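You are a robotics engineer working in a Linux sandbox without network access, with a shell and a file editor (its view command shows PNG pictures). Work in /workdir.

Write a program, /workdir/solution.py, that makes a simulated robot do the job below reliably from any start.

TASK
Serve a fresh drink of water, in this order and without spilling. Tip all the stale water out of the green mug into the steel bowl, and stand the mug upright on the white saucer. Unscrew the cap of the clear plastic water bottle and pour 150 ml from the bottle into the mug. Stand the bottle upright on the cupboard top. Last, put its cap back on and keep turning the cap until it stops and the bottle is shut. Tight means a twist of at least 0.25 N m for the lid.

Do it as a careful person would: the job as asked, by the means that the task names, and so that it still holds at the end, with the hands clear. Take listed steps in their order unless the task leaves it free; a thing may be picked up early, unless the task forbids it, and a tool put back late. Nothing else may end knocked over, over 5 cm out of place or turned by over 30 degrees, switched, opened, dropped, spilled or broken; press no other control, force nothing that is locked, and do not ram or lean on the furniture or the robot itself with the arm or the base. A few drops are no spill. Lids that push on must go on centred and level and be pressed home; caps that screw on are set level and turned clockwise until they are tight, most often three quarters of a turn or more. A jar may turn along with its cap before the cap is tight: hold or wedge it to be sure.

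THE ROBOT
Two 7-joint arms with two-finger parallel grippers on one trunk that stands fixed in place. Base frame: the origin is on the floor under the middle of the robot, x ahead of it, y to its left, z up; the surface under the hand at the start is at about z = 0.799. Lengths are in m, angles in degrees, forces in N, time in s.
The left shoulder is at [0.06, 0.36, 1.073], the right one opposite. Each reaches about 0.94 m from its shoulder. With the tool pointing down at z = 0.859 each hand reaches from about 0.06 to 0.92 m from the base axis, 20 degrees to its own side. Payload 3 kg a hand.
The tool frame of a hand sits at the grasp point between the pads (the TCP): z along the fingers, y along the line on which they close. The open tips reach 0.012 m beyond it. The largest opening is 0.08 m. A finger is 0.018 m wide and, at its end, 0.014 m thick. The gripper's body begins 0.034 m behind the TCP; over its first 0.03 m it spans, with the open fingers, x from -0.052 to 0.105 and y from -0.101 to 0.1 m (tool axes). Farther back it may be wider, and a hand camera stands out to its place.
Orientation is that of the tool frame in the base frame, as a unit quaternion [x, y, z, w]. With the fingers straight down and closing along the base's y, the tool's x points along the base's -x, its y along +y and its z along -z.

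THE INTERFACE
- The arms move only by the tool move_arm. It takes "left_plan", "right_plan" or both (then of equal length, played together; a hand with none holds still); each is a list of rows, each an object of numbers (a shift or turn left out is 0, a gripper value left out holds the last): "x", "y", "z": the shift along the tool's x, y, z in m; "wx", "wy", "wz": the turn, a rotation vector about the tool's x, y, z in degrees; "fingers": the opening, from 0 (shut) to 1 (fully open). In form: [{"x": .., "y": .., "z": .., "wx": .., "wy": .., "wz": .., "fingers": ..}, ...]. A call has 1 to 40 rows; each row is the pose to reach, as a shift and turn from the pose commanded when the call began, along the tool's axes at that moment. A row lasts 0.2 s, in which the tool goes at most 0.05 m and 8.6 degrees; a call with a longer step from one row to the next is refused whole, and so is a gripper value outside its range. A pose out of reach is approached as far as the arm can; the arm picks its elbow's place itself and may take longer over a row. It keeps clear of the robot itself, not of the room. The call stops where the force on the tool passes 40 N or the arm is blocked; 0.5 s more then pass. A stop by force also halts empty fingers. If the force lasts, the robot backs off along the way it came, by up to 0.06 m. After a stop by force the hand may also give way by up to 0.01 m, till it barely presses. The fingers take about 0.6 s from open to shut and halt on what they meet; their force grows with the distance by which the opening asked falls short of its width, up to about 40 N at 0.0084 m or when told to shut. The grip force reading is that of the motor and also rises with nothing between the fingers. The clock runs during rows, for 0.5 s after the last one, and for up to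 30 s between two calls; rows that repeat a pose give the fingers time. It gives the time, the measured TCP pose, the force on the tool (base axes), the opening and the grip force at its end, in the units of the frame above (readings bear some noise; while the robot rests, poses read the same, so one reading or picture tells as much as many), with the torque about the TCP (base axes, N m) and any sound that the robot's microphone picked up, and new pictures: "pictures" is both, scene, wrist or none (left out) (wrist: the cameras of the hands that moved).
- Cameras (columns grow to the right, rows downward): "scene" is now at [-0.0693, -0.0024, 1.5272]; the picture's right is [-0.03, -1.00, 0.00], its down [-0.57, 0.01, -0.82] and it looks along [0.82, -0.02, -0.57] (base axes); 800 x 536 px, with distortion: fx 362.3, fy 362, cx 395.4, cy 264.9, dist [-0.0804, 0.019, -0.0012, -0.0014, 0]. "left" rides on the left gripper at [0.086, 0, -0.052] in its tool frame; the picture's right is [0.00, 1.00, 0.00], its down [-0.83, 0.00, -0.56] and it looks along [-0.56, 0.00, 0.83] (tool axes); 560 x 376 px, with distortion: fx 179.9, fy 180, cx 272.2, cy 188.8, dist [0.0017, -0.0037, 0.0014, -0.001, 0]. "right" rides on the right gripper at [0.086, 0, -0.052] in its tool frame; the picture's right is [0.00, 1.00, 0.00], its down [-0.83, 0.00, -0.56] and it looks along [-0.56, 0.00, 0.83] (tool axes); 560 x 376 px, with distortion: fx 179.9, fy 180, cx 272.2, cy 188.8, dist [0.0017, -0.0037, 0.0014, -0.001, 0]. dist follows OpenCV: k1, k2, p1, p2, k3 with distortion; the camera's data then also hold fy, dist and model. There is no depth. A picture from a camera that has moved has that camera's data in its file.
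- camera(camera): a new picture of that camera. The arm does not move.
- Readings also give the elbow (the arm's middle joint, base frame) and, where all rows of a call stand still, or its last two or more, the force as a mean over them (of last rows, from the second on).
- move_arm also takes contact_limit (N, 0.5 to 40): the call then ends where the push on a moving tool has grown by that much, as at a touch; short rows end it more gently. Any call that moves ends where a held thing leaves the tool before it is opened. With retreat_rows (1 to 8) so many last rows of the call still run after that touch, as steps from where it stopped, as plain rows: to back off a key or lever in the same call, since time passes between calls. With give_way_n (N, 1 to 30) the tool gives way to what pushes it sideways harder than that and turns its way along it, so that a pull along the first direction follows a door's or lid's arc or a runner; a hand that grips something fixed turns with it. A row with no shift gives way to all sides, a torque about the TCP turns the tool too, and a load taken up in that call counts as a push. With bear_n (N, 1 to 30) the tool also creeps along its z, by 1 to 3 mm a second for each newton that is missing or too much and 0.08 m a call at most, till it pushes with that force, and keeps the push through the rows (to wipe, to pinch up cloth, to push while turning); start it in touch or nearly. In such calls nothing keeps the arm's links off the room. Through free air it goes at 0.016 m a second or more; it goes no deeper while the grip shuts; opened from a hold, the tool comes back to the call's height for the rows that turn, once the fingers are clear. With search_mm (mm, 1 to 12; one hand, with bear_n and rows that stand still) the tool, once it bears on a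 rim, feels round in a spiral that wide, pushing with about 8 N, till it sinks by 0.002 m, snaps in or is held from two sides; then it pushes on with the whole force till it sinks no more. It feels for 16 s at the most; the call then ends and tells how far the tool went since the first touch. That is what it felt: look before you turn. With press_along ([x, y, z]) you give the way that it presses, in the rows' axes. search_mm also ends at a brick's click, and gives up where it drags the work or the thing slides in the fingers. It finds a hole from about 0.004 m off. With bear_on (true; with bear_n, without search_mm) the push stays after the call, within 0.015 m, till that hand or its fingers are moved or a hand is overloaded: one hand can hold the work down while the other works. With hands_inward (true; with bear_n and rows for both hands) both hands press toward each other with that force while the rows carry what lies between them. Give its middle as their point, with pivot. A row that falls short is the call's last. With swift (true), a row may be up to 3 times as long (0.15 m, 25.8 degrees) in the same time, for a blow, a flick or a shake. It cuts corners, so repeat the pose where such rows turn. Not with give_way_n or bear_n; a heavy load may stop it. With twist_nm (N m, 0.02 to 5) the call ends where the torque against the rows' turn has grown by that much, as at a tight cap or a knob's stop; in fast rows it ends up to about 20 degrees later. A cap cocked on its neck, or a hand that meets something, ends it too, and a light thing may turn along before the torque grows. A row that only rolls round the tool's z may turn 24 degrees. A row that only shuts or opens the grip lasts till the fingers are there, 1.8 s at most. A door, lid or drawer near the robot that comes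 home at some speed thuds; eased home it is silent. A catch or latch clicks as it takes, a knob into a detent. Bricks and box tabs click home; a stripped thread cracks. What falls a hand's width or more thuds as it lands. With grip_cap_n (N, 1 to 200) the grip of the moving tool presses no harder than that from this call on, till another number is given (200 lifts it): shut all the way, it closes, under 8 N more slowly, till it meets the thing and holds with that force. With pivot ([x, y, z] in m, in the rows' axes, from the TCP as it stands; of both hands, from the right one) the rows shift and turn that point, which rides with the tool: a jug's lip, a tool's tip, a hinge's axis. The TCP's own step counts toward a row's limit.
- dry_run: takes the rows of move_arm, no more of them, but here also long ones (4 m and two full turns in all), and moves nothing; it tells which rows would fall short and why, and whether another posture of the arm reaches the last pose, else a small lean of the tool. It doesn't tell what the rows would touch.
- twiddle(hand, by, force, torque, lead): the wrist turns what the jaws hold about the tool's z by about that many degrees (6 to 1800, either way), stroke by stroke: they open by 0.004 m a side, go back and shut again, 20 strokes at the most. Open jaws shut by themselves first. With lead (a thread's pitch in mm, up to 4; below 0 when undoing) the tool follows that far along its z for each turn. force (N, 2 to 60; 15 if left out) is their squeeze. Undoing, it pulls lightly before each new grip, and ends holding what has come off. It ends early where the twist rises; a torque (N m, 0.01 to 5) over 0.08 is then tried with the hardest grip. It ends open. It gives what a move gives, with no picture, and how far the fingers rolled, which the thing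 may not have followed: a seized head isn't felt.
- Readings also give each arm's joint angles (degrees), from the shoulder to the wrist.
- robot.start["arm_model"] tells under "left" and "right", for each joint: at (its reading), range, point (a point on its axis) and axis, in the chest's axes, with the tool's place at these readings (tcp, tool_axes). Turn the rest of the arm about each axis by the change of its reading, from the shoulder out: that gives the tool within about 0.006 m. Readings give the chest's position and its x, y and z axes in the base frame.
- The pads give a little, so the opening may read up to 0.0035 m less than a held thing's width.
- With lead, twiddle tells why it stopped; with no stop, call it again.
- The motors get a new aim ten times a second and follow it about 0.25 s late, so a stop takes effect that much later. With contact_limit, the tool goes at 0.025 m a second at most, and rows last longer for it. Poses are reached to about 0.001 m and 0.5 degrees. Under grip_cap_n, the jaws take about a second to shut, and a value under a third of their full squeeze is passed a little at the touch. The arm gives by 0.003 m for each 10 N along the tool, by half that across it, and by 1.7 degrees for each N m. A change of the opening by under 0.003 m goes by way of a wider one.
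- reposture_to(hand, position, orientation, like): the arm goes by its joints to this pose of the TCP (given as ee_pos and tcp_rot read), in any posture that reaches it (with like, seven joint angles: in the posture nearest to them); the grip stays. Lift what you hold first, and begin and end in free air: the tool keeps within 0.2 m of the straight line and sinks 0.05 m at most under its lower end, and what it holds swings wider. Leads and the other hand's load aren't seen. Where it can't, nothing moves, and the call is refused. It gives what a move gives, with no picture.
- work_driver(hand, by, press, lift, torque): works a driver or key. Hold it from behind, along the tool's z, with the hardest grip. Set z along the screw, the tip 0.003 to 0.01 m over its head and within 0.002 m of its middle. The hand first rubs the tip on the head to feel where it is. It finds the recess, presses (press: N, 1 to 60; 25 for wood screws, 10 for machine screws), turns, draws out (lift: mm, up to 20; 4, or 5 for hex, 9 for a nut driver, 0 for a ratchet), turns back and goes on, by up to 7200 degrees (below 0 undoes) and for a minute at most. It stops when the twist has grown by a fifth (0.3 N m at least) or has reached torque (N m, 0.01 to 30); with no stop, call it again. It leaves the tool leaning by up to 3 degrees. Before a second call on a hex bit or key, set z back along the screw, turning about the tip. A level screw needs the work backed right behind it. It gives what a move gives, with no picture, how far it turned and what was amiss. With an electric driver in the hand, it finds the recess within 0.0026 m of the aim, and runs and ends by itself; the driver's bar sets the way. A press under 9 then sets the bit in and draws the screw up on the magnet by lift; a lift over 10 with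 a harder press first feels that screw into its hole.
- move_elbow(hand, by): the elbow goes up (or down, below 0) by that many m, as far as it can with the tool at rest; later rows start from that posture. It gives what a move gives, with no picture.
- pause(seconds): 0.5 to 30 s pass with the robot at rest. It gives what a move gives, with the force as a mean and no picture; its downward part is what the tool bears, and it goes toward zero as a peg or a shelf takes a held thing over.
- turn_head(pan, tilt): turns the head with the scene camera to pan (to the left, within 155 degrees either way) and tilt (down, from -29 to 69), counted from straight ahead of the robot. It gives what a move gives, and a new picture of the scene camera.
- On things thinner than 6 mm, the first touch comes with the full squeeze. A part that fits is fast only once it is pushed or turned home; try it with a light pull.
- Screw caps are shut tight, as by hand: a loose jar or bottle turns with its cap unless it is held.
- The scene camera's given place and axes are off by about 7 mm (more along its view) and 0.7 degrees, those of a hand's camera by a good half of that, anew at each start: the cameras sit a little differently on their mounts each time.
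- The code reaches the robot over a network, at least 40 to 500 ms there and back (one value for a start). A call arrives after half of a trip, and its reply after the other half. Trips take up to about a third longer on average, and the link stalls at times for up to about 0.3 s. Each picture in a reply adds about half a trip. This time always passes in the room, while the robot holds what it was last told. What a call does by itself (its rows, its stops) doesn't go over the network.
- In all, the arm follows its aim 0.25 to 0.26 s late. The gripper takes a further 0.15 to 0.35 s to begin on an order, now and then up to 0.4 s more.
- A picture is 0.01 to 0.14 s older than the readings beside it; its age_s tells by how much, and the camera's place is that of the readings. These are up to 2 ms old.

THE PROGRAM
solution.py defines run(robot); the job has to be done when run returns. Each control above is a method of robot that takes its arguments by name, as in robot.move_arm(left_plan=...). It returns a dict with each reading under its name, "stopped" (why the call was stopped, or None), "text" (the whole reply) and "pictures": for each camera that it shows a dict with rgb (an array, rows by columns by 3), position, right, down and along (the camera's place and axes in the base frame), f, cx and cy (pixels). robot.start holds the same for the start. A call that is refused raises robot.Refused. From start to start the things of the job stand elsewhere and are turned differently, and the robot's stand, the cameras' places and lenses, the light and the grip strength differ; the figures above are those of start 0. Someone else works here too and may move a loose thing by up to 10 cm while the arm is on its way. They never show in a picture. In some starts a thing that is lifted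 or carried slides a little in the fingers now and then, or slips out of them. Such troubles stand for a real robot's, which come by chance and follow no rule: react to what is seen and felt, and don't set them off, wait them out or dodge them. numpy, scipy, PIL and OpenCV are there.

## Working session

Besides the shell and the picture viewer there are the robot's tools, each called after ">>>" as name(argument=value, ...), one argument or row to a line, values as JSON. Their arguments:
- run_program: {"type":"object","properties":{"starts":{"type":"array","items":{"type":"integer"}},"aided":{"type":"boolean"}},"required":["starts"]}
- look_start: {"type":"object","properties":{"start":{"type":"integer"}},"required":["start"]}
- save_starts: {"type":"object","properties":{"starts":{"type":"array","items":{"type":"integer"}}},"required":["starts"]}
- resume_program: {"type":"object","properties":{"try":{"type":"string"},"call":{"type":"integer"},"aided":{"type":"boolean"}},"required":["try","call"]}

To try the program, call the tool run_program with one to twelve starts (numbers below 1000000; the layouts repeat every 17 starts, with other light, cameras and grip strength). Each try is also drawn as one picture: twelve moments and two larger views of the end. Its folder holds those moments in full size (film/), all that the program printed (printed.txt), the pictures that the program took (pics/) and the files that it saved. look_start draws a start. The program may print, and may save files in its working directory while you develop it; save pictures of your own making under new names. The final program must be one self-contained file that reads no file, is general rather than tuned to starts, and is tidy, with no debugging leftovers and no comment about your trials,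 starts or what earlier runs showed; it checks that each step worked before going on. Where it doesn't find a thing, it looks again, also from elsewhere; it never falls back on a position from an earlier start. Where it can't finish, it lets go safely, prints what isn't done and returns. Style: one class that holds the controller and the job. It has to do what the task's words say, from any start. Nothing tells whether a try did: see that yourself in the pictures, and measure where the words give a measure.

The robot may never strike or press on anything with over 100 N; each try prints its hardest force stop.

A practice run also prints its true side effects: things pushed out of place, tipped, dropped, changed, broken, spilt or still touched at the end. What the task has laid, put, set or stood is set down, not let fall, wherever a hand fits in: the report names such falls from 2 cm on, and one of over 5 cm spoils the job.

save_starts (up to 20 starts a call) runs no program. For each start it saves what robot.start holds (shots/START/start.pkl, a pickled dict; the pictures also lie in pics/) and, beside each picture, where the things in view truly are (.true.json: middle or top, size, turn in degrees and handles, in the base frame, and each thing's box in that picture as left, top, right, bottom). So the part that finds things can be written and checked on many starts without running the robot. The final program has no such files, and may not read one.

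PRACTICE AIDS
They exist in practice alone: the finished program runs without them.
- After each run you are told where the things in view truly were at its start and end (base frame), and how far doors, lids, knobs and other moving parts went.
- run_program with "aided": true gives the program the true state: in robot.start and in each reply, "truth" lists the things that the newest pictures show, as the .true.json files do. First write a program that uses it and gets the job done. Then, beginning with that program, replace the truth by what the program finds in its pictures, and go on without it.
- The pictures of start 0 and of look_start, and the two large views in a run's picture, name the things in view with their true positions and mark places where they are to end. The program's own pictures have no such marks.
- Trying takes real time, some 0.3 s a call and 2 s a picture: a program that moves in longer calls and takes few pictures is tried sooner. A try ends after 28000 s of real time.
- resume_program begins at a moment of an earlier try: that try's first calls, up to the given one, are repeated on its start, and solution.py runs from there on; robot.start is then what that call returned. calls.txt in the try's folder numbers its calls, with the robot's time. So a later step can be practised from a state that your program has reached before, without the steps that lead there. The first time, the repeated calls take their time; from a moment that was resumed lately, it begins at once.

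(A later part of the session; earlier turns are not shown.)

```bash
cd /workdir/dev; sed -n 1,480p job.py
```

```text
"""Serve a fresh drink of water with a two-armed robot."""
import itertools
import math
from types import SimpleNamespace

import cv2
import numpy as np
from scipy.spatial.transform import Rotation

TABLE = 0.80                # height of the cupboard top
HIGH = 1.2                  # a tool this high is clear of all that stands there
MIDDLE = (0.68, 0.06)       # where the hands look when they survey the cupboard top
ROW_TIME = 0.2
NEWTON_PER_ML = 0.00981
DRINK_ML = 150
ATTEMPTS = 8
OTHER = {'left': 'right', 'right': 'left'}
OUTWARD = {'left': 1, 'right': -1}

# Things as upright cylinders: offset along the heading, radius, height.
SHAPES = {
    'mug': [(0, 0.040, 0.095), (0.052, 0.012, 0.087), (0.066, 0.012, 0.087)],
    'bottle': [(0, 0.033, 0.15), (0, 0.024, 0.18), (0, 0.017, 0.216)],
    'bowl': [(0, 0.082, 0.071)],
    'saucer': [(0, 0.075, 0.02)],
    'kettle': [(0, 0.115, 0.05), (0, 0.085, 0.24), (0.09, 0.022, 0.205), (0.12, 0.022, 0.205)],
}
LIPS = {'mug': (0.039, 0.095), 'bottle': (0.012, 0.213)}    # radius, height
CAP_HEIGHT = 0.209          # middle of the cap above the bottle's foot
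ML_PER_DEGREE = 21          # what the bottle gives for each further degree of tilt

# Carried things and the hand as spheres: x, y, z, radius.
RING = [(math.cos(a), math.sin(a)) for a in np.arange(10) * math.pi / 5]
LOADS = {
    'mug': [(0, 0, 0.039, 0.039), (0, 0, 0.056, 0.039)]
    + [(0.06, 0, z, 0.016) for z in (0.03, 0.05, 0.07)]
    + [(0.038 * c, 0.038 * s, z, 0.002) for c, s in RING for z in (0.002, 0.093)],
    'bottle': [(0, 0, z, 0.032) for z in (0.032, 0.06, 0.09, 0.12)]
    + [(0, 0, 0.15, 0.025), (0, 0, 0.175, 0.019), (0, 0, 0.198, 0.015)]
    + [(0.03 * c, 0.03 * s, 0.002, 0.002) for c, s in RING],
}
HAND = (
    [(0, y, -0.064, 0.03) for y in np.linspace(-0.072, 0.072, 7)]
    + [(x, y, -0.048, 0.015) for x in (-0.008, 0.008) for y in (-0.088, 0.088)]
    + [(-0.032, 0, -0.05, 0.02), (-0.032, 0, -0.075, 0.02)]
    + [(0.09, 0, -0.06, 0.03), (0.05, 0, -0.075, 0.02)]
    + [(0, 0, z, 0.046) for z in (-0.125, -0.16, -0.2, -0.24)]
    + [(0, y, -0.125, 0.028) for y in (-0.065, 0.065)]
)
FINGER = [(0.007, 0.003, 0.010), (0.011, -0.014, 0.012), (0.016, -0.028, 0.013)]


def shift(x=0.0, y=0.0, z=0.0):
    pose = np.eye(4)
    pose[:3, 3] = x, y, z
    return pose


def turn(axis, degrees):
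    pose = np.eye(4)
    pose[:3, :3] = Rotation.from_euler(axis, degrees, degrees=True).as_matrix()
    return pose


def frame(place):
    """Upright frames for places: x, y, height above the cupboard top, heading."""
    place = np.asarray(place, float)
    angle = np.radians(place[..., 3])
    poses = np.zeros(place.shape[:-1] + (4, 4))
    poses[..., 0, 0] = poses[..., 1, 1] = np.cos(angle)
    poses[..., 1, 0] = np.sin(angle)
    poses[..., 0, 1] = -np.sin(angle)
    poses[..., 2, 2] = poses[..., 3, 3] = 1
    poses[..., :3, 3] = place[..., :3] + (0, 0, TABLE)
    return poses


def toward(degrees):
    return np.stack([np.cos(np.radians(degrees)), np.sin(np.radians(degrees))], -1)


def bearing(vector):
    return np.degrees(np.arctan2(vector[..., 1], vector[..., 0]))


def wrap(degrees):
    return (degrees + 180) % 360 - 180


SIDEWAYS = turn('y', 90) @ turn('z', 180)       # fingers ahead, camera on top
DOWNWARD = turn('y', 180)                       # fingers down, camera behind
MUG_GRIP = shift(-0.007, 0, 0.07) @ turn('y', 3) @ SIDEWAYS
BOTTLE_GRIP = shift(-0.001, 0, 0.07) @ SIDEWAYS
LIFT = np.array([0, 0, 0.025, 0])               # how high things are carried
CAP_GRIP = shift(0, 0, CAP_HEIGHT + 0.007) @ DOWNWARD


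class Waiter:
    """Sees, plans, moves, and does the job with that.

    A step that does not work raises RuntimeError; the job then frees the
    hands, looks again and goes on from what it finds.
    """

    def __init__(self, robot):
        self.robot = robot
        self.readings = dict(robot.start)
        self.arms = {hand: self.arm_model(hand) for hand in OTHER}
        self.holds = {hand: self.hold(DOWNWARD) for hand in OTHER}
        self.places = {}        # thing: x, y, height of its foot, heading
        self.fixtures = []      # further obstacles, the cupboard first
        self.front = None       # x of the cupboard's front edge
        self.random = np.random.default_rng(0)
        self.mug_emptied = False
        self.poured = 0.0
        self.shut = True
        self.init_sight()

    # ------------------------------------------------------------ kinematics

    def arm_model(self, hand):
        model = self.robot.start['arm_model'][hand]
        chest = np.array(self.robot.start['chest position'])
        axes = np.array(model['axis']) / np.linalg.norm(model['axis'], axis=1)[:, None]
        cross = np.cross(np.eye(3), axes[:, None])
        tool = shift(*(chest + model['tcp']))
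        tool[:3, :3] = Rotation.from_matrix(np.transpose(model['tool_axes'])).as_matrix()
        low, high = np.radians(model['range']).T
        return SimpleNamespace(zero=np.radians(model['at']), axes=axes, cross=cross, tool=tool,
                               points=chest + model['point'], low=low, high=high)

    def shoulder(self, hand):
        return self.arms[hand].points[0, :2]

    def forward(self, hand, joints):
        """Tool poses, joint axes and joint places for many postures at once."""
        arm = self.arms[hand]
        angle = (joints - arm.zero)[..., None, None]
        turns = np.eye(3) + np.sin(angle) * arm.cross + (1 - np.cos(angle)) * (arm.cross @ arm.cross)
        links = np.tile(np.eye(4), (len(joints), 7, 1, 1))
        links[..., :3, :3] = turns
        links[..., :3, 3] = arm.points - (turns @ arm.points[..., None])[..., 0]
        for k in range(1, 7):
            links[:, k] = links[:, k - 1] @ links[:, k]
        axes = (links[..., :3, :3] @ arm.axes[..., None])[..., 0]
        points = (links[..., :3, :3] @ arm.points[..., None])[..., 0] + links[..., :3, 3]
        return links[:, 6] @ arm.tool, axes, points

    def solve(self, hand, pose, joints, rounds):
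        """Least joint motion to a pose, as the arm does it; also which postures got there."""
        arm = self.arms[hand]
        for _ in range(rounds):
            tools, axes, points = self.forward(hand, joints)
            twist = tools[:, :3, :3] @ pose[:3, :3].T
            spin = (twist - twist.swapaxes(1, 2))[:, (1, 2, 0), (2, 0, 1)]
            error = np.hstack([pose[:3, 3] - tools[:, :3, 3], 0.15 * spin])
            size = np.linalg.norm(error, axis=1) + (np.trace(twist, axis1=1, axis2=2) < 1) * 0.1
            if size.max() < 0.0003:
                break
            jacobian = np.concatenate([np.cross(axes, tools[:, None, :3, 3] - points), 0.3 * axes], 2)
            damping = (1e-5 + 0.1 * size ** 2)[:, None, None] * np.eye(6)
            step = jacobian @ np.linalg.solve(jacobian.swapaxes(1, 2) @ jacobian + damping, error[..., None])
            joints = np.clip(joints + step[..., 0], arm.low, arm.high)
        return joints, size < 0.002

    def arm_spheres(self, hand, joints):
        _, axes, points = self.forward(hand, joints)
        elbow, wrist, plate = points[:, 3], points[:, 4], -OUTWARD[hand] * axes[:, 5]
        forearm = [wrist + share * (elbow - wrist) for share in (0, 0.25, 0.5, 0.75, 1)]
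        centres = forearm + [wrist + 0.075 * plate, forearm[1] + 0.06 * plate, (wrist + points[:, 6]) / 2]
        return np.stack(centres, 1), np.array([0.06, 0.06, 0.06, 0.065, 0.085, 0.055, 0.045, 0.05])

    # ------------------------------------------------------------- clearance

    @staticmethod
    def hold(grip, opening=0.08, name=None, heading=0.0):
        """How a hand stands to a frame, and the thing in that frame that it carries, if any."""
        fingers = [(0, side * (opening / 2 + y), z, r) for y, z, r in FINGER for side in (-1, 1)]
        load = None
        if name:
            load = np.array(LOADS[name])
            seen = np.linalg.inv(grip) @ turn('z', heading)
            load[:, :3] = load[:, :3] @ seen[:3, :3].T + seen[:3, 3]
        return SimpleNamespace(grip=grip, opening=opening, name=name, heading=heading,
                               spheres=np.array(HAND + fingers), load=load)

    def blocks(self, ignore=()):
        """Obstacles as rounded boxes: x, y, half length, half width, rounding, top."""
        blocks = list(self.fixtures)
        for name, (x, y, foot, heading) in self.places.items():
            if name in SHAPES and name not in ignore:
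                blocks += [(*((x, y) + offset * toward(heading)), 0, 0, radius, TABLE + foot + height)
                           for offset, radius, height in SHAPES[name]]
        return np.array(blocks)

    @staticmethod
    def centres(poses, spheres):
        return spheres[:, :3] @ poses[..., :3, :3].swapaxes(-1, -2) + poses[..., None, :3, 3]

    @staticmethod
    def gap(centres, radii, blocks):
        x, y, z = (centres[..., None, k] for k in range(3))
        beside = np.hypot(np.maximum(np.abs(x - blocks[:, 0]) - blocks[:, 2], 0),
                          np.maximum(np.abs(y - blocks[:, 1]) - blocks[:, 3], 0)) - blocks[:, 4]
        above = z - blocks[:, 5]
        apart = np.hypot(np.maximum(beside, 0), np.maximum(above, 0)) + np.minimum(np.maximum(beside, above), 0)
        return (apart.min(-1) - radii).min(-1)

    def clearance(self, poses, hold, ignore=()):
        """Free space round the hand and its load at each tool pose. The load may stand."""
        blocks = self.blocks((*ignore, hold.name))
        blocks[0, 5] -= 0.01
        gap = self.gap(self.centres(poses, hold.spheres), hold.spheres[:, 3], blocks)
        if hold.name:
            blocks[0, 5] -= 0.02
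            gap = np.minimum(gap, self.gap(self.centres(poses, hold.load), hold.load[:, 3], blocks))
        return gap

    @staticmethod
    def crowding(gap):
        return (np.maximum(0.03 - gap, 0) / 0.03) ** 2

    def strain(self, hand, poses, joints, ignore=()):
        """For each starting posture, how hard the arm finds a path; infinite if it cannot follow."""
        arm, other, blocks = self.arms[hand], OTHER[hand], self.blocks(ignore)
        links, link_radii = self.arm_spheres(other, self.joints(other))
        spheres = self.holds[other].spheres
        others = np.vstack([links[0], self.centres(self.pose(other), spheres)])
        other_radii = np.r_[link_radii, spheres[:, 3]]
        costs, alive = np.full(len(joints), np.inf), np.arange(len(joints))
        worst = np.zeros(len(joints))
        for pose in self.spread(poses, 0.04, 12):
            joints, reached = self.solve(hand, pose, joints, 8)
            centres, radii = self.arm_spheres(hand, joints)
            apart = np.linalg.norm(centres[:, :, None] - others, axis=-1) - other_radii - radii[:, None]
            gap = np.minimum(self.gap(centres, radii, blocks), apart.min((1, 2)) - 0.01)
            margin = np.degrees(np.minimum(joints - arm.low, arm.high - joints).min(1))
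            elbow = centres[:, 4] - arm.points[0]
            awkward = 3 * np.maximum(0.2 - elbow[:, 2], 0) + 3 * np.maximum(-OUTWARD[hand] * elbow[:, 1] - 0.1, 0)
            worst = np.maximum(worst, np.maximum(1 - margin / 15, 0) ** 2 + 2 * self.crowding(gap) + awkward)
            keep = reached & (gap > 0)
            joints, alive, worst = joints[keep], alive[keep], worst[keep]
            if not len(alive):
                break
        costs[alive] = worst
        return costs

    def best_posture(self, hand, poses, ignore=()):
        """The posture at the first pose from which the whole path is easiest, and its strain."""
        arm, now = self.arms[hand], self.joints(hand)
        seeds = self.random.uniform(arm.low, arm.high, (90, 7))
        seeds[:, :3] = np.radians(self.random.uniform((-60, 0, -80), (60, 70, 80), (90, 3)))
        joints, reached = self.solve(hand, poses[0], np.vstack([now, seeds]), 40)
        joints = joints[reached]
        if not len(joints):
            return None, np.inf
        costs = self.strain(hand, poses, joints, ignore) + 0.03 * np.abs(joints - now).sum(1)
        return joints[costs.argmin()], costs.min()

    # ----------------------------------------------------------------- paths

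    @staticmethod
    def spread(poses, step, degrees):
        """The poses with enough others between them."""
        path = [poses[0]]
        for first, second in zip(poses[:-1], poses[1:]):
            change = np.linalg.inv(first) @ second
            spin = Rotation.from_matrix(change[:3, :3]).as_rotvec()
            count = math.ceil(max(np.linalg.norm(change[:3, 3]) / step,
                                  np.degrees(np.linalg.norm(spin)) / degrees) - 1e-3)
            for share in np.arange(1, count + 1) / max(count, 1):
                part = shift(*(share * change[:3, 3]))
                part[:3, :3] = Rotation.from_rotvec(share * spin).as_matrix()
                path.append(first @ part)

    def route(self, hold, start, goal):
        """Tool poses of a low, short and free way between two places, or None."""
        start, goal = np.asarray(start, float), np.asarray(goal, float)
        lowest = min(start[2], goal[2])
        heights = sorted({max(h, lowest) for h in (0, 0.045, 0.1, 0.15, 0.25, start[2], goal[2])})
        detours = [(0, 0)] + [d * toward(a) for d in (0.06, 0.13, 0.2) for a in range(0, 360, 45)]
        ways = []
        for height, detour, share in itertools.product(heights, detours, (0.5, 0, 1)):
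            up, over = start.copy(), goal.copy()
            up[2], over[2] = max(start[2], height), max(goal[2], height)
            via = (up + over) / 2 + (*detour, 0, (share - 0.5) * (goal[3] - start[3]))
            ways.append((start, up, via, over, goal))
        ways = np.array(ways)
        efforts = np.linalg.norm(np.diff(ways, axis=1) * (1, 1, 1, 0.001), axis=-1).sum(1)
        if hold.name:
            efforts += 3 * ways[:, 2, 2] + 3 * np.maximum(self.front + 0.02 - ways[:, 2, 0], 0)
        least = min(0.005, self.clearance(frame([start, goal]) @ hold.grip, hold).min() - 0.002)
        best, best_cost = None, np.inf
        for k in np.argsort(efforts, kind='stable'):
            if efforts[k] >= best_cost:
                break
            along = np.r_[0, np.cumsum(np.linalg.norm(np.diff(ways[k], axis=0) * (1, 1, 1, 0.002), axis=1))]
            marks = np.unique(np.r_[along, np.arange(0, along[-1], 0.02)].round(4))
            poses = frame(np.stack([np.interp(marks, along, column) for column in ways[k].T], 1)) @ hold.grip
            gaps = self.clearance(poses, hold)
            cost = efforts[k] + 0.1 * self.crowding(gaps).sum()
            if gaps.min() >= least and cost < best_cost:
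                best, best_cost = poses, cost
        return best

    def overhead(self, hand, hold, place):
        """The place from which the hand comes down to this one: high, and at an easy reach."""
        tool = (frame(place) @ hold.grip)[:3, 3]
        ray = tool[:2] - self.shoulder(hand)
        reach = np.linalg.norm(ray)
        return place + np.r_[ray * (np.clip(reach, 0.55, 0.68) / reach - 1), HIGH - tool[2], 0]

    def tilted(self, hold, lip, heading, way, tilt):
        """Tool poses that tip the load about its lip, at x, y and heights; way 1 is to the left."""
        radius, height = LIPS[hold.name]
        places = np.stack(np.broadcast_arrays(*lip, heading), -1)
        return frame(places) @ turn('x', -way * tilt) @ shift(0, -way * radius, -height) @ hold.grip

    def tipping(self, hold, target, heading, way, tilts, sweep=0.0):
        """A pouring path with the lip as low as there is room; it comes in from sweep away."""
        heights = np.arange(0.36, 0.12, -0.005)
        spots, lows = [], []
        for tilt in tilts:
            back = sweep * (1 - math.sin(math.radians(min(tilt * 1.4, 90))))
            spots.append(target - back * toward(heading + 90 * way))
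            poses = self.tilted(hold, (*spots[-1], heights), heading, way, tilt)
            free = (self.clearance(poses, hold) > 0.02) & (poses[:, 2, 3] > TABLE + 0.115)
            lows.append(heights[max(np.cumprod(free).sum() - 1, 0)])
        lows = np.maximum.accumulate(lows[::-1])[::-1]
        return np.array([self.tilted(hold, (*spot, low), heading, way, tilt)
                         for spot, low, tilt in zip(spots, lows, tilts)])

    # ---------------------------------------------------------------- motion

    def call(self, control, **arguments):
        try:
            reply = getattr(self.robot, control)(**arguments)
        except self.robot.Refused as refusal:
            raise RuntimeError(f'{control} was refused: {refusal}') from refusal
        self.readings.update(reply)
        return reply

    def pose(self, hand):
        pose = shift(*self.readings[hand + '_ee_pos'])
        pose[:3, :3] = Rotation.from_quat(self.readings[hand + '_tcp_rot']).as_matrix()
        return pose

    def joints(self, hand):
        return np.radians([self.readings[hand + '_joint angles']])

    def width(self, hand):
        return self.readings[hand + '_gripper_width']

    @staticmethod
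    def place_of(pose, hold):
        pose = pose @ np.linalg.inv(hold.grip)
        return np.r_[pose[:3, 3] - (0, 0, TABLE), bearing(pose[:3, 0])]

    def place(self, hand):
        return self.place_of(self.pose(hand), self.holds[hand])

    def move(self, hand, poses, speed=0.12, rate=35, fingers=None, **options):
        """Follow the poses; False if the arm was stopped on the way."""
        path = self.spread([self.pose(hand), *poses], speed * ROW_TIME, rate * ROW_TIME)
        path = path[1:] if len(path) > 1 else path
        for part in np.array_split(path, math.ceil(len(path) / 40)):
            changes = np.linalg.inv(self.pose(hand)) @ part
            spins = Rotation.from_matrix(changes[:, :3, :3]).as_rotvec(degrees=True)
            rows = [dict(zip(('x', 'y', 'z', 'wx', 'wy', 'wz'), row))
                    for row in np.hstack([changes[:, :3, 3], spins]).tolist()]
            if fingers is not None:
                rows = [dict(row, fingers=fingers / 0.08) for row in rows]
            if self.call('move_arm', **{hand + '_plan': rows}, **options)['stopped']:
                return False
        return True

    def follow(self, hand, poses, **options):
        """Follow a path through free air to its end, and check that the load is still there."""
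        if not self.move(hand, poses, **options):
            raise RuntimeError(f'the {hand} arm was stopped: {self.readings["stopped"]}')
        if np.linalg.norm(self.pose(hand)[:3, 3] - poses[-1][:3, 3]) > 0.015:
            raise RuntimeError(f'the {hand} arm fell short')
        self.check_load(hand)

    def can_follow(self, hand, poses):
        return self.strain(hand, [self.pose(hand), *poses], self.joints(hand), [self.holds[hand].name])[0] < np.inf

    def way_to(self, hand, goal):
        start = self.place(hand)
        return self.route(self.holds[hand], start, np.r_[goal[:3], start[3] + wrap(goal[3] - start[3])])

    def travel(self, hand, goal):
        path = self.way_to(hand, goal)
        if path is None:
            raise RuntimeError(f'there is no free way for the {hand} hand')
        self.follow(hand, path[1:] if len(path) > 1 else path, fingers=self.free_opening(hand))

    def free_opening(self, hand):
        hold = self.holds[hand]
        return None if hold.name or (hand == 'right' and not self.shut) else hold.opening

    def rise(self, hand):
        if self.pose(hand)[2, 3] < HIGH - 0.02:
            self.travel(hand, self.overhead(hand, self.holds[hand], self.place(hand)))

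    def reposture(self, hand, pose, joints):
        self.call('reposture_to', hand=hand, position=pose[:3, 3].tolist(), like=np.degrees(joints).tolist(),
                  orientation=Rotation.from_matrix(pose[:3, :3]).as_quat().tolist())

    def grip(self, hand, opening):
        self.call('move_arm', **{hand + '_plan': [{'fingers': opening / 0.08}]})
        return self.width(hand)

    def weigh(self, hand, seconds):
        return -self.call('pause', seconds=seconds)[hand + '_mean force'][2]

    def check_load(self, hand):
        hold = self.holds[hand]
        if hold.name and self.width(hand) < 0.6 * hold.opening:
            self.holds[hand] = self.hold(hold.grip)
            raise RuntimeError(f'the {hold.name} slipped out of the fingers')

    def watch(self, hand, spot):
        """Bring an empty hand to where its camera sees the spot from that hand's side."""
        self.rise(hand)
        self.holds[hand] = self.hold(DOWNWARD)
        ray = np.array([spot[0], spot[1] + 0.27 * OUTWARD[hand]]) - self.shoulder(hand)
        tool = self.shoulder(hand) + ray * min(1, 0.68 / np.linalg.norm(ray))
        pose = frame((*tool, HIGH - TABLE, -80 * OUTWARD[hand])) @ DOWNWARD
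        joints, strain = self.best_posture(hand, [pose])
        if strain == np.inf:
            raise RuntimeError(f'the {hand} hand finds no place to look from')
        self.reposture(hand, pose, joints)

#SIGHT

    # ------------------------------------------------------ taking and putting

    def plan_take(self, hand, name, grip, opening, heading, onward):
        """The way in to a grip, in a posture that also suits the onward path; or None."""
        place = np.r_[self.places[name][:3], heading]
        waiting = self.hold(grip @ shift(z=-0.06), opening)
        way_in = self.route(waiting, self.overhead(hand, waiting, place), place)
        if way_in is None:
            return None
        joints, strain = self.best_posture(hand, [*way_in, frame(place) @ grip, *onward], [name])
        if strain == np.inf:
            return None
        return SimpleNamespace(hand=hand, name=name, grip=grip, waiting=waiting, place=place,
                               entry=way_in[0], joints=joints, onward=onward, cost=strain)

    @staticmethod
    def cheapest(planner, options, tries):
        """The best plan that the planner makes of a few options: each a cost and its arguments."""
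        best = None
        for cost, *arguments in sorted(options, key=lambda option: option[0])[:tries]:
            if cost == np.inf or (best and best.cost < cost + 0.5):
                break
            plan = planner(*arguments)
            if plan:
                plan.cost += cost
                best = plan if best is None or plan.cost < best.cost else best
        return best

    def approach_gap(self, places, grip, opening, name):
        """Free space round a hand that closes in on the thing at each of the places."""
        poses = frame(places)[:, None] @ grip @ np.array([shift(z=-back) for back in (0, 0.03, 0.06)])
        return self.clearance(poses, self.hold(grip, opening), [name]).min(1)

    def aim(self, plan):
        """Look at the thing again and give the place to grip it at, unless it was moved."""
        before = self.places[plan.name].copy()
        self.look([plan.name], [plan.hand])
        now = self.places[plan.name]
        if np.linalg.norm(now[:2] - plan.place[:2]) > 0.015 or abs(wrap(now[3] - before[3])) > 25:
            raise RuntimeError(f'the {plan.name} is no longer where it was')
        return np.r_[now[:3], plan.place[3]]

    def take(self, plan, width):
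```

```bash
cd /workdir/dev; sed -n 480,920p job.py
```

```text
    def take(self, plan, width):
        """Close in on a thing, looking on the way, and grip it where it is that wide."""
        hand, name = plan.hand, plan.name
        self.rise(hand)
        self.reposture(hand, plan.entry, plan.joints)
        self.holds[hand] = plan.waiting
        self.travel(hand, self.aim(plan))
        goal = frame(self.aim(plan)) @ plan.grip
        self.holds[hand] = self.hold(plan.grip, plan.waiting.opening)
        self.follow(hand, [goal @ shift(z=-0.04)])
        self.move(hand, [goal], speed=0.025, contact_limit=5)
        if np.linalg.norm(self.pose(hand)[:3, 3] - goal[:3, 3]) > 0.005:
            raise RuntimeError(f'the fingers met something on the way to the {name}')
        self.confirm_between_fingers(plan)
        if abs(self.grip(hand, 0) - width) > 0.004:
            raise RuntimeError(f'the fingers did not close on the {name}')
        self.holds[hand] = self.hold(plan.grip, width, name, self.places[name][3] - plan.place[3])

    def lift(self, hand):
        self.follow(hand, [shift(z=0.025) @ self.pose(hand)], speed=0.04)
        hold = self.holds[hand]
        if self.weigh(hand, 1) < 1.5:
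            raise RuntimeError(f'the {hold.name} did not come up with the hand')

    def set_down(self, hand, level=0.0):
        """Lower the load straight down until it stands."""
        hold, place = self.holds[hand], self.place(hand)
        place[2] = level - 0.008
        if self.move(hand, [frame(place) @ hold.grip], speed=0.015, contact_limit=3):
            raise RuntimeError(f'the {hold.name} found nothing to stand on')
        self.places[hold.name] = self.place(hand) * (1, 1, 0, 1) + (0, 0, level, hold.heading)

    def let_go(self, hand):
        """Open the fingers and draw the hand back from what was between them."""
        hold = self.holds[hand]
        opening = 0.036 if hold.opening < 0.05 else 0.08
        self.grip(hand, opening)
        self.holds[hand] = self.hold(hold.grip, opening)
        self.move(hand, [self.pose(hand) @ shift(z=-0.06)], speed=0.06)

    def spots(self, name, ignore=()):
        """Places near the front edge with room for the thing, and how much room each has."""
        spots = np.array(list(itertools.product(self.front + np.arange(0.04, 0.2, 0.012),
                                                np.arange(-0.2, 0.4, 0.012))))
        centres = np.c_[spots, np.full(len(spots), TABLE)][:, None]
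        room = self.gap(centres, SHAPES[name][0][1], self.blocks([name, *ignore])[1:])
        keep = (room > 0.008) & self.is_bare(spots, name)
        room = np.minimum(room, spots[:, 0] - self.front - SHAPES[name][0][1] + 0.015)
        return spots[keep], room[keep]

    # --------------------------------------------------------------- the mug

    def mug_pours(self, hand, hold):
        """Ways to tip the mug over the bowl, the nearest to its middle first."""
        ray = self.places['bowl'][:2] - self.shoulder(hand)
        way = -OUTWARD[hand]
        for short, swing in itertools.product((0.01, 0.025, 0.04), (25, 45, 0)):
            if np.linalg.norm(ray) - short < 0.935:
                heading = bearing(ray) - way * swing
                lip = self.places['bowl'][:2] - short * toward(bearing(ray)) - 0.012 * toward(heading + 90 * way)
                path = self.tipping(hold, lip, heading, way, np.arange(0, 121, 10))
                if path[-1, 2, 3] < TABLE + 0.25:
                    yield path

    def saucer_places(self, hand, hold):
        """Places for the mug just above the saucer, the roomiest first."""
        saucer = self.places['saucer']
        swings = np.arange(-15, 76, 5)
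        headings = bearing(saucer[:2] - self.shoulder(hand)) + OUTWARD[hand] * swings
        places = np.stack(np.broadcast_arrays(*saucer[:2], 0.006, headings), 1)
        gaps = np.minimum(self.approach_gap(places + (0, 0, 0.02, 0), hold.grip, 0.08, 'mug'),
                          self.clearance(frame(places) @ hold.grip, hold, ['saucer']))
        costs = self.crowding(gaps) + 0.002 * np.abs(swings - 30)
        return [places[k] + (0, 0, 0.035, 0) for k in np.argsort(costs) if gaps[k] > 0.004]

    def mug_onward(self, hand, hold, place):
        """The whole path of the gripped mug, by way of the bowl to the saucer; or None."""
        path, place = [], place + LIFT
        if not self.mug_emptied:
            pour = next(self.mug_pours(hand, hold), None)
            if pour is None:
                return None
            over_bowl = self.place_of(pour[0], hold)
            way = self.route(hold, place, over_bowl)
            if way is None:
                return None
            path, place = [*way, *pour, *pour[::-1]], over_bowl
        for goal in self.saucer_places(hand, hold)[:3]:
            way = self.route(hold, place, goal)
            if way is not None:
                return [*path, *way, frame(goal - (0, 0, 0.035, 0)) @ hold.grip]
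        return None

    def side_costs(self, hand, places):
        """How well the mug can be gripped from the side at these places and headings."""
        gaps = self.approach_gap(places, MUG_GRIP, 0.08, 'mug')
        rays = places[:, :2] - self.shoulder(hand)
        swings = OUTWARD[hand] * wrap(places[:, 3] - bearing(rays))
        return np.where(gaps > 0.008, self.crowding(gaps) + ((swings - 25) / 70) ** 2, np.inf)

    def plan_mug_grip(self, hand):
        """A grip round the mug's body with the handle on the far side, or None."""
        def planner(place):
            onward = self.mug_onward(hand, self.hold(MUG_GRIP, 0.078, 'mug', mug[3] - place[3]), place)
            return onward and self.plan_take(hand, 'mug', MUG_GRIP, 0.08, place[3], onward)

        mug = self.places['mug']
        turns = np.arange(-56, 57, 7.0)
        places = np.stack(np.broadcast_arrays(*mug[:3], wrap(mug[3] + turns)), 1)
        costs = self.side_costs(hand, places) + (turns / 100) ** 2
        return self.cheapest(planner, [option for option in zip(costs, places) if option[0] < 1.2], 4)

    def plan_pinch(self, goal):
        """A pinch on the rim from above that takes the mug to the goal, or None."""
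        def planner(hand, grip, place):
            hold = self.hold(grip, 0.006, 'mug', mug[3] - place[3])
            way = self.route(hold, place + LIFT, place + change + LIFT)
            plan = way is not None and self.plan_take(hand, 'mug', grip, 0.036, place[3], way)
            if plan:
                plan.cost += 5 * np.ptp(way[:, 2, 3])
            return plan

        mug = self.places['mug']
        change = np.r_[goal[:2] - mug[:2], -mug[2], wrap(goal[3] - mug[3])]
        options = []
        for hand, lean, side in itertools.product(OTHER, (0, 20), (-1, 1)):
            grip = shift(0, side * 0.0365, 0.071) @ turn('y', -lean) @ DOWNWARD
            headings = np.arange(-240, 240, 15.0)
            headings = headings[np.abs(wrap(headings + side * 90 - mug[3])) > 45]
            places = np.stack(np.broadcast_arrays(*mug[:3], headings), 1)
            both = np.stack([places, places + change])
            gaps = np.minimum(*(self.approach_gap(each, grip, 0.036, 'mug') for each in both))
            wrists = (frame(both) @ grip @ shift(z=-0.21))[..., :3, 3] - self.arms[hand].points[0]
            reach = np.linalg.norm(wrists, axis=-1).max(0)
            wound = np.abs(OUTWARD[hand] * (both[..., 3] - bearing(wrists)) + 45).max(0)
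            costs = self.crowding(gaps) + 0.02 * lean + 8 * np.maximum(reach - 0.7, 0) + (wound / 200) ** 4
            costs[(gaps < 0.01) | (reach > 0.785) | (wound > 160)] = np.inf
            options += [(cost, hand, grip, place) for cost, place in zip(costs, places)]
        return self.cheapest(planner, options, 6)

    def plan_restaging(self, hand):
        """Where and how to move the mug so that this hand can grip its body, or None."""
        mug = self.places['mug']
        spots, room = self.spots('mug')
        headings = np.arange(-40, 61, 10.0) * -OUTWARD[hand]
        places = np.array([(*spot, 0, heading) for spot in spots for heading in headings]).reshape(-1, 4)
        handles = places[:, 3] + np.clip(wrap(mug[3] - places[:, 3]), -30, 30)
        goals = np.c_[places[:, :3], handles]
        standing = self.hold(np.eye(4), name='mug')
        gaps = self.gap(self.centres(frame(goals), standing.load), standing.load[:, 3], self.blocks(['mug'])[1:])
        costs = self.side_costs(hand, places) + 2 * self.crowding(gaps) + np.abs(wrap(handles - mug[3])) / 400 \
            + 2 * np.linalg.norm(places[:, :2] - mug[:2], axis=1) + 2 * (places[:, 1] > self.places['bottle'][1])
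        for _ in range(8):
            if not np.any(costs < np.inf):
                break
            k = costs.argmin()
            pinch = self.plan_pinch(goals[k])
            if pinch:
                self.places['mug'] = goals[k]
                grippable = self.plan_mug_grip(hand)
                self.places['mug'] = mug
                if grippable:
                    return pinch
            costs[np.linalg.norm((places - places[k]) * (1, 1, 1, 0.001), axis=1) < 0.035] = np.inf
        return None

    def take_mug(self):
        """Get the mug's body into a hand, turning the mug first if need be; gives that hand."""
        for hand in ('right', 'left'):
            plan = self.plan_mug_grip(hand)
            pinch = None if plan else self.plan_restaging(hand)
            if pinch:
                self.take(pinch, 0.006)
                self.lift(pinch.hand)
                self.follow(pinch.hand, pinch.onward, speed=0.1)
                self.set_down(pinch.hand)
                self.let_go(pinch.hand)
                self.look(['mug'], [pinch.hand])
                if pinch.hand != hand:
                    self.watch(pinch.hand, MIDDLE)
                plan = self.plan_mug_grip(hand)
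                if not plan:
                    raise RuntimeError('the mug still cannot be gripped from the side')
            if plan:
                self.take(plan, 0.078)
                self.lift(hand)
                self.watch(OTHER[hand], self.places['saucer'])
                return hand
        raise RuntimeError('there is no room to grip the mug')

    def carry(self, hand, goals):
        """Take the load to the first of the goals, each a path, that the arm can follow to its end."""
        for path in goals:
            way = self.way_to(hand, self.place_of(path[0], self.holds[hand]))
            if way is not None and self.can_follow(hand, [*way, *path]):
                self.follow(hand, way)
                return path
        raise RuntimeError(f'the {self.holds[hand].name} cannot be brought where it is needed')

    def carry_to(self, hand, name, goals):
        """Carry the load to a thing, and after it if it has been moved meanwhile."""
        for _ in range(3):
            before = self.places[name][:2].copy()
            path = self.carry(hand, goals())
            self.look([name], [OTHER[hand]])
            if np.linalg.norm(self.places[name][:2] - before) < 0.006:
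                return path
        raise RuntimeError(f'the {name} does not stay in one place')

    def empty_mug(self, hand):
        self.look(['bowl', 'saucer', 'bottle'], OTHER)
        pour = self.carry_to(hand, 'bowl', lambda: self.mug_pours(hand, self.holds[hand]))
        self.follow(hand, pour[1:7])
        self.follow(hand, pour[7:], rate=12)
        self.weigh(hand, 4)
        self.follow(hand, pour[-2::-1])
        self.mug_emptied = True

    def stand_mug_on_saucer(self, hand):
        hold = self.holds[hand]
        goals = lambda: [[frame(place) @ hold.grip] for place in self.saucer_places(hand, hold)]
        goal = self.carry_to(hand, 'saucer', goals)[0]
        self.follow(hand, [shift(z=-0.01) @ goal])
        self.set_down(hand, 0.006)
        self.let_go(hand)
        self.look(['mug', 'saucer'], OTHER)
        self.rise(hand)

    def mug_is_on_saucer(self):
        return np.linalg.norm(self.places['mug'][:2] - self.places['saucer'][:2]) < 0.02

    def serve_mug(self):
        hand = self.take_mug()
        if not self.mug_emptied:
            self.empty_mug(hand)
        self.stand_mug_on_saucer(hand)

    # ------------------------------------------------------------ the bottle

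    def bottle_costs(self, places):
        """How well the left hand can grip the bottle at these places and headings."""
        gaps = self.approach_gap(places, BOTTLE_GRIP, 0.08, 'bottle')
        swings = wrap(bearing(places[:, :2] - self.shoulder('left')) - places[:, 3])
        return np.where(gaps > 0.008, self.crowding(gaps) + ((swings - 25) / 70) ** 2, np.inf)

    def work_places(self):
        """Places where the left hand can hold the bottle and the right reaches its cap, best first."""
        bottle = self.places['bottle']
        spots, room = self.spots('bottle')
        spots, room = np.vstack([bottle[:2], spots]), np.r_[0.03, room]
        headings = np.arange(-70, 1, 10.0)
        places = np.array([(*spot, 0, heading) for spot in spots for heading in headings])
        reach = np.linalg.norm(places[:, :2] - self.shoulder('right'), axis=1)
        costs = self.bottle_costs(places) + np.repeat(self.crowding(room - 0.015), len(headings)) \
            + 30 * np.maximum(reach - 0.73, 0) + np.linalg.norm(places[:, :2] - bottle[:2], axis=1) \
            + 2 * (places[:, 1] < self.places['mug'][1])
        costs[reach > 0.778] = np.inf
        return [places[k] for k in np.argsort(costs)[:12:3] if costs[k] < np.inf]

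    def bottle_pour(self, hold, swing=35):
        """The bottle's path from upright before the mug to level with its lip over the mug."""
        mug = self.places['mug'][:2]
        heading = bearing(mug - self.shoulder('left')) - swing
        lip = mug - 0.013 * toward(heading + 90)
        return self.tipping(hold, lip, heading, 1, np.arange(0, 91, 5), sweep=0.14)

    def plan_bottle_grip(self):
        """A grip on the bottle for the left hand, with the place to open it at."""
        def planner(place, work):
            there = self.route(hold, place + LIFT, work + LIFT)
            onward = self.route(hold, work + LIFT, self.place_of(pour[0], hold))
            if there is None or onward is None:
                return None
            path = [*there, frame(work) @ hold.grip, *onward, *pour]
            plan = self.plan_take('left', 'bottle', BOTTLE_GRIP, 0.08, place[3], path)
            if plan:
                plan.work = work
            return plan

        hold = self.hold(BOTTLE_GRIP, 0.06, 'bottle')
        pour = self.bottle_pour(hold)
        places = np.stack(np.broadcast_arrays(*self.places['bottle'][:3], np.arange(-90, 41, 10.0)), 1)
        options = [(cost + 0.1 * rank, place, work) for rank, work in enumerate(self.work_places())
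                   for cost, place in zip(self.bottle_costs(places), places)]
        plan = self.cheapest(planner, options, 10)
        if plan is None:
            raise RuntimeError('there is no room to grip the bottle')
        return plan

    def stand_bottle(self, work):
        """Stand the bottle at the work place, let it settle, and hold it there."""
        self.travel('left', work + LIFT)
        self.set_down('left')
        self.grip('left', 0.08)
        self.move('left', [frame(self.place('left') * (1, 1, 0, 1)) @ BOTTLE_GRIP], speed=0.05)
        self.holds['left'] = self.hold(BOTTLE_GRIP, 0.06, 'bottle')
        self.grip('left', 0)
        self.check_load('left')

    def take_bottle(self):
        """Get the bottle into the left hand, standing at a work place; gives that place."""
        plan = self.plan_bottle_grip()
        self.take(plan, 0.06)
        if np.linalg.norm(plan.work[:2] - plan.place[:2]) > 0.001:
            self.lift('left')
            self.stand_bottle(plan.work)
        return self.place('left') * (1, 1, 0, 1)

    def unscrew(self):
        """Take the cap off the held bottle and keep it in the right hand."""
        place = np.r_[self.places['bottle'][:3], 45]
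        waiting = self.hold(CAP_GRIP @ shift(z=-0.035), 0.06)
        entry = frame(self.overhead('right', waiting, place)) @ waiting.grip
        joints, strain = self.best_posture('right', [entry, frame(place) @ CAP_GRIP], ['bottle'])
        if strain == np.inf:
            raise RuntimeError('the right hand does not reach the cap')
        self.rise('right')
        self.reposture('right', entry, joints)
        self.holds['right'] = waiting
        self.travel('right', place)
        self.look(['bottle'], ['right'])
        goal = frame(np.r_[self.places['bottle'][:3], 45]) @ CAP_GRIP
        self.follow('right', [goal @ shift(z=-0.025)])
        self.move('right', [goal], speed=0.025, contact_limit=5)
        self.holds['right'] = self.hold(CAP_GRIP, 0.06)
        if abs(self.grip('right', 0) - 0.031) > 0.003:
            raise RuntimeError('the fingers did not close on the cap')
        self.tight_height = self.pose('right')[2, 3]
        for _ in range(3):
            reply = self.call('twiddle', hand='right', by=-720, force=40, lead=-3, torque=2)
            if self.width('right') < 0.034:
                break
        else:
            raise RuntimeError('the cap does not come off')
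        self.shut = False
        self.holds['right'] = self.hold(CAP_GRIP, 0.031)
        self.cap_offset = self.place('right') - self.place('left')
        self.cap_heading = self.place('right')[3]
        self.move('right', [shift(z=0.03) @ self.pose('right')], speed=0.025, contact_limit=8)
        self.look_at_neck('off')

    def hover(self, spot):
        """Hold the right hand high over a spot, turned as it is."""
        place = np.r_[spot[:2], 0, self.place('right')[3] + np.degrees(self.joints('right')[0, 6]) + 70]
        self.travel('right', self.overhead('right', self.holds['right'], place))

    def fill_mug(self):
        """Pour from the bottle in steps, weighing it after each."""
        self.hover(self.places['mug'])
        self.look(['mug', 'saucer'], ['right'])
        self.lift('left')
        pour = self.carry_to('left', 'mug', lambda: (self.bottle_pour(self.holds['left'], swing)
                                                     for swing in (35, 20, 50, 5)))
        self.follow('left', pour[1:14], rate=20)
        self.look_at_neck('tilted')
        full = self.weigh('left', 30)
        path = self.spread(pour, 1, 0.1)
        tilt, poured = 65.0, 0.0
        for _ in range(12):
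            missing = DRINK_ML - poured
            if missing < 5:
                break
            tilt = min(90, max(79, tilt + missing / ML_PER_DEGREE * (0.6 if missing > 35 else 1)) if poured else max(80, tilt + 1.5))
            self.follow('left', [path[min(int(tilt * 10), len(path) - 1)]], rate=5, speed=0.03)
            self.weigh('left', 5)
            poured = (full - self.weigh('left', 6 if missing > 70 else 20)) / NEWTON_PER_ML
            print('tilt', tilt, 'poured', poured)
        self.follow('left', pour[15::-1], rate=20)
        self.poured = poured
        print('after', (full - self.weigh('left', 20)) / NEWTON_PER_ML)

    def screw_on(self):
        """Seat the cap on the held bottle and turn it until it is tight."""
        place = self.place('left') * (1, 1, 1, 0) + self.cap_offset * (1, 1, 1, 0)
        place[3] = self.cap_heading
        self.travel('right', place + (0, 0, 0.03, 0))
        self.look_at_neck('on')
        goal = frame(place) @ CAP_GRIP
        self.follow('right', [shift(z=0.012) @ goal], speed=0.05)
        self.move('right', [shift(z=-0.008) @ goal], speed=0.01, contact_limit=4)
        print('seat', self.pose('right')[2, 3] - self.tight_height)
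        if self.pose('right')[2, 3] > self.tight_height + 0.007:
            self.call('move_arm', right_plan=[{}] * 5, bear_n=8, search_mm=6)
            print('search', self.pose('right')[2, 3] - self.tight_height)
        for _ in range(3):
            reply = self.call('move_arm', right_plan=[{'wz': 10.0 * k} for k in range(1, 10)], bear_n=6, twist_nm=0.4)
            print('turn', self.pose('right')[2, 3] - self.tight_height, reply['stopped'])
            if reply['stopped']:
                break
        pose = self.pose('right')
        if self.move('right', [shift(z=0.008) @ pose], speed=0.008, contact_limit=8):
            raise RuntimeError('the cap has not taken the thread')
        self.move('right', [pose], speed=0.01)
        reply = self.call('twiddle', hand='right', by=720, force=30, lead=3, torque=0.5)
        print(reply['text'][-120:], self.pose('right')[2, 3] - self.tight_height)
        self.shut = True

    def serve_water(self):
        self.watch('right', MIDDLE)
        work = self.take_bottle()
        self.unscrew()
        self.fill_mug()
        self.stand_bottle(work)
        self.screw_on()
        for hand in ('right', 'left'):
            self.holds[hand].opening = 0.08
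            self.let_go(hand)
            self.rise(hand)

    # --------------------------------------------------------------- the job

    def free_hands(self):
        for hand in OTHER:
            if self.holds[hand].name:
                self.set_down(hand)
            if self.pose(hand)[2, 3] < HIGH - 0.02:
                self.let_go(hand)
                self.look(['mug', 'bottle'], OTHER)
                self.rise(hand)

    def do_job(self):
        self.survey()
        for _ in range(ATTEMPTS):
            try:
                if not (self.mug_emptied and self.mug_is_on_saucer()):
                    self.serve_mug()
                elif not self.poured:
                    self.serve_water()
                else:
                    return
            except RuntimeError as trouble:
                print('Trouble:', trouble)
                self.free_hands()
                self.look(['mug', 'bottle', 'saucer', 'bowl'], OTHER)
        print('not done')


def run(robot):
    Waiter(robot).do_job()
```

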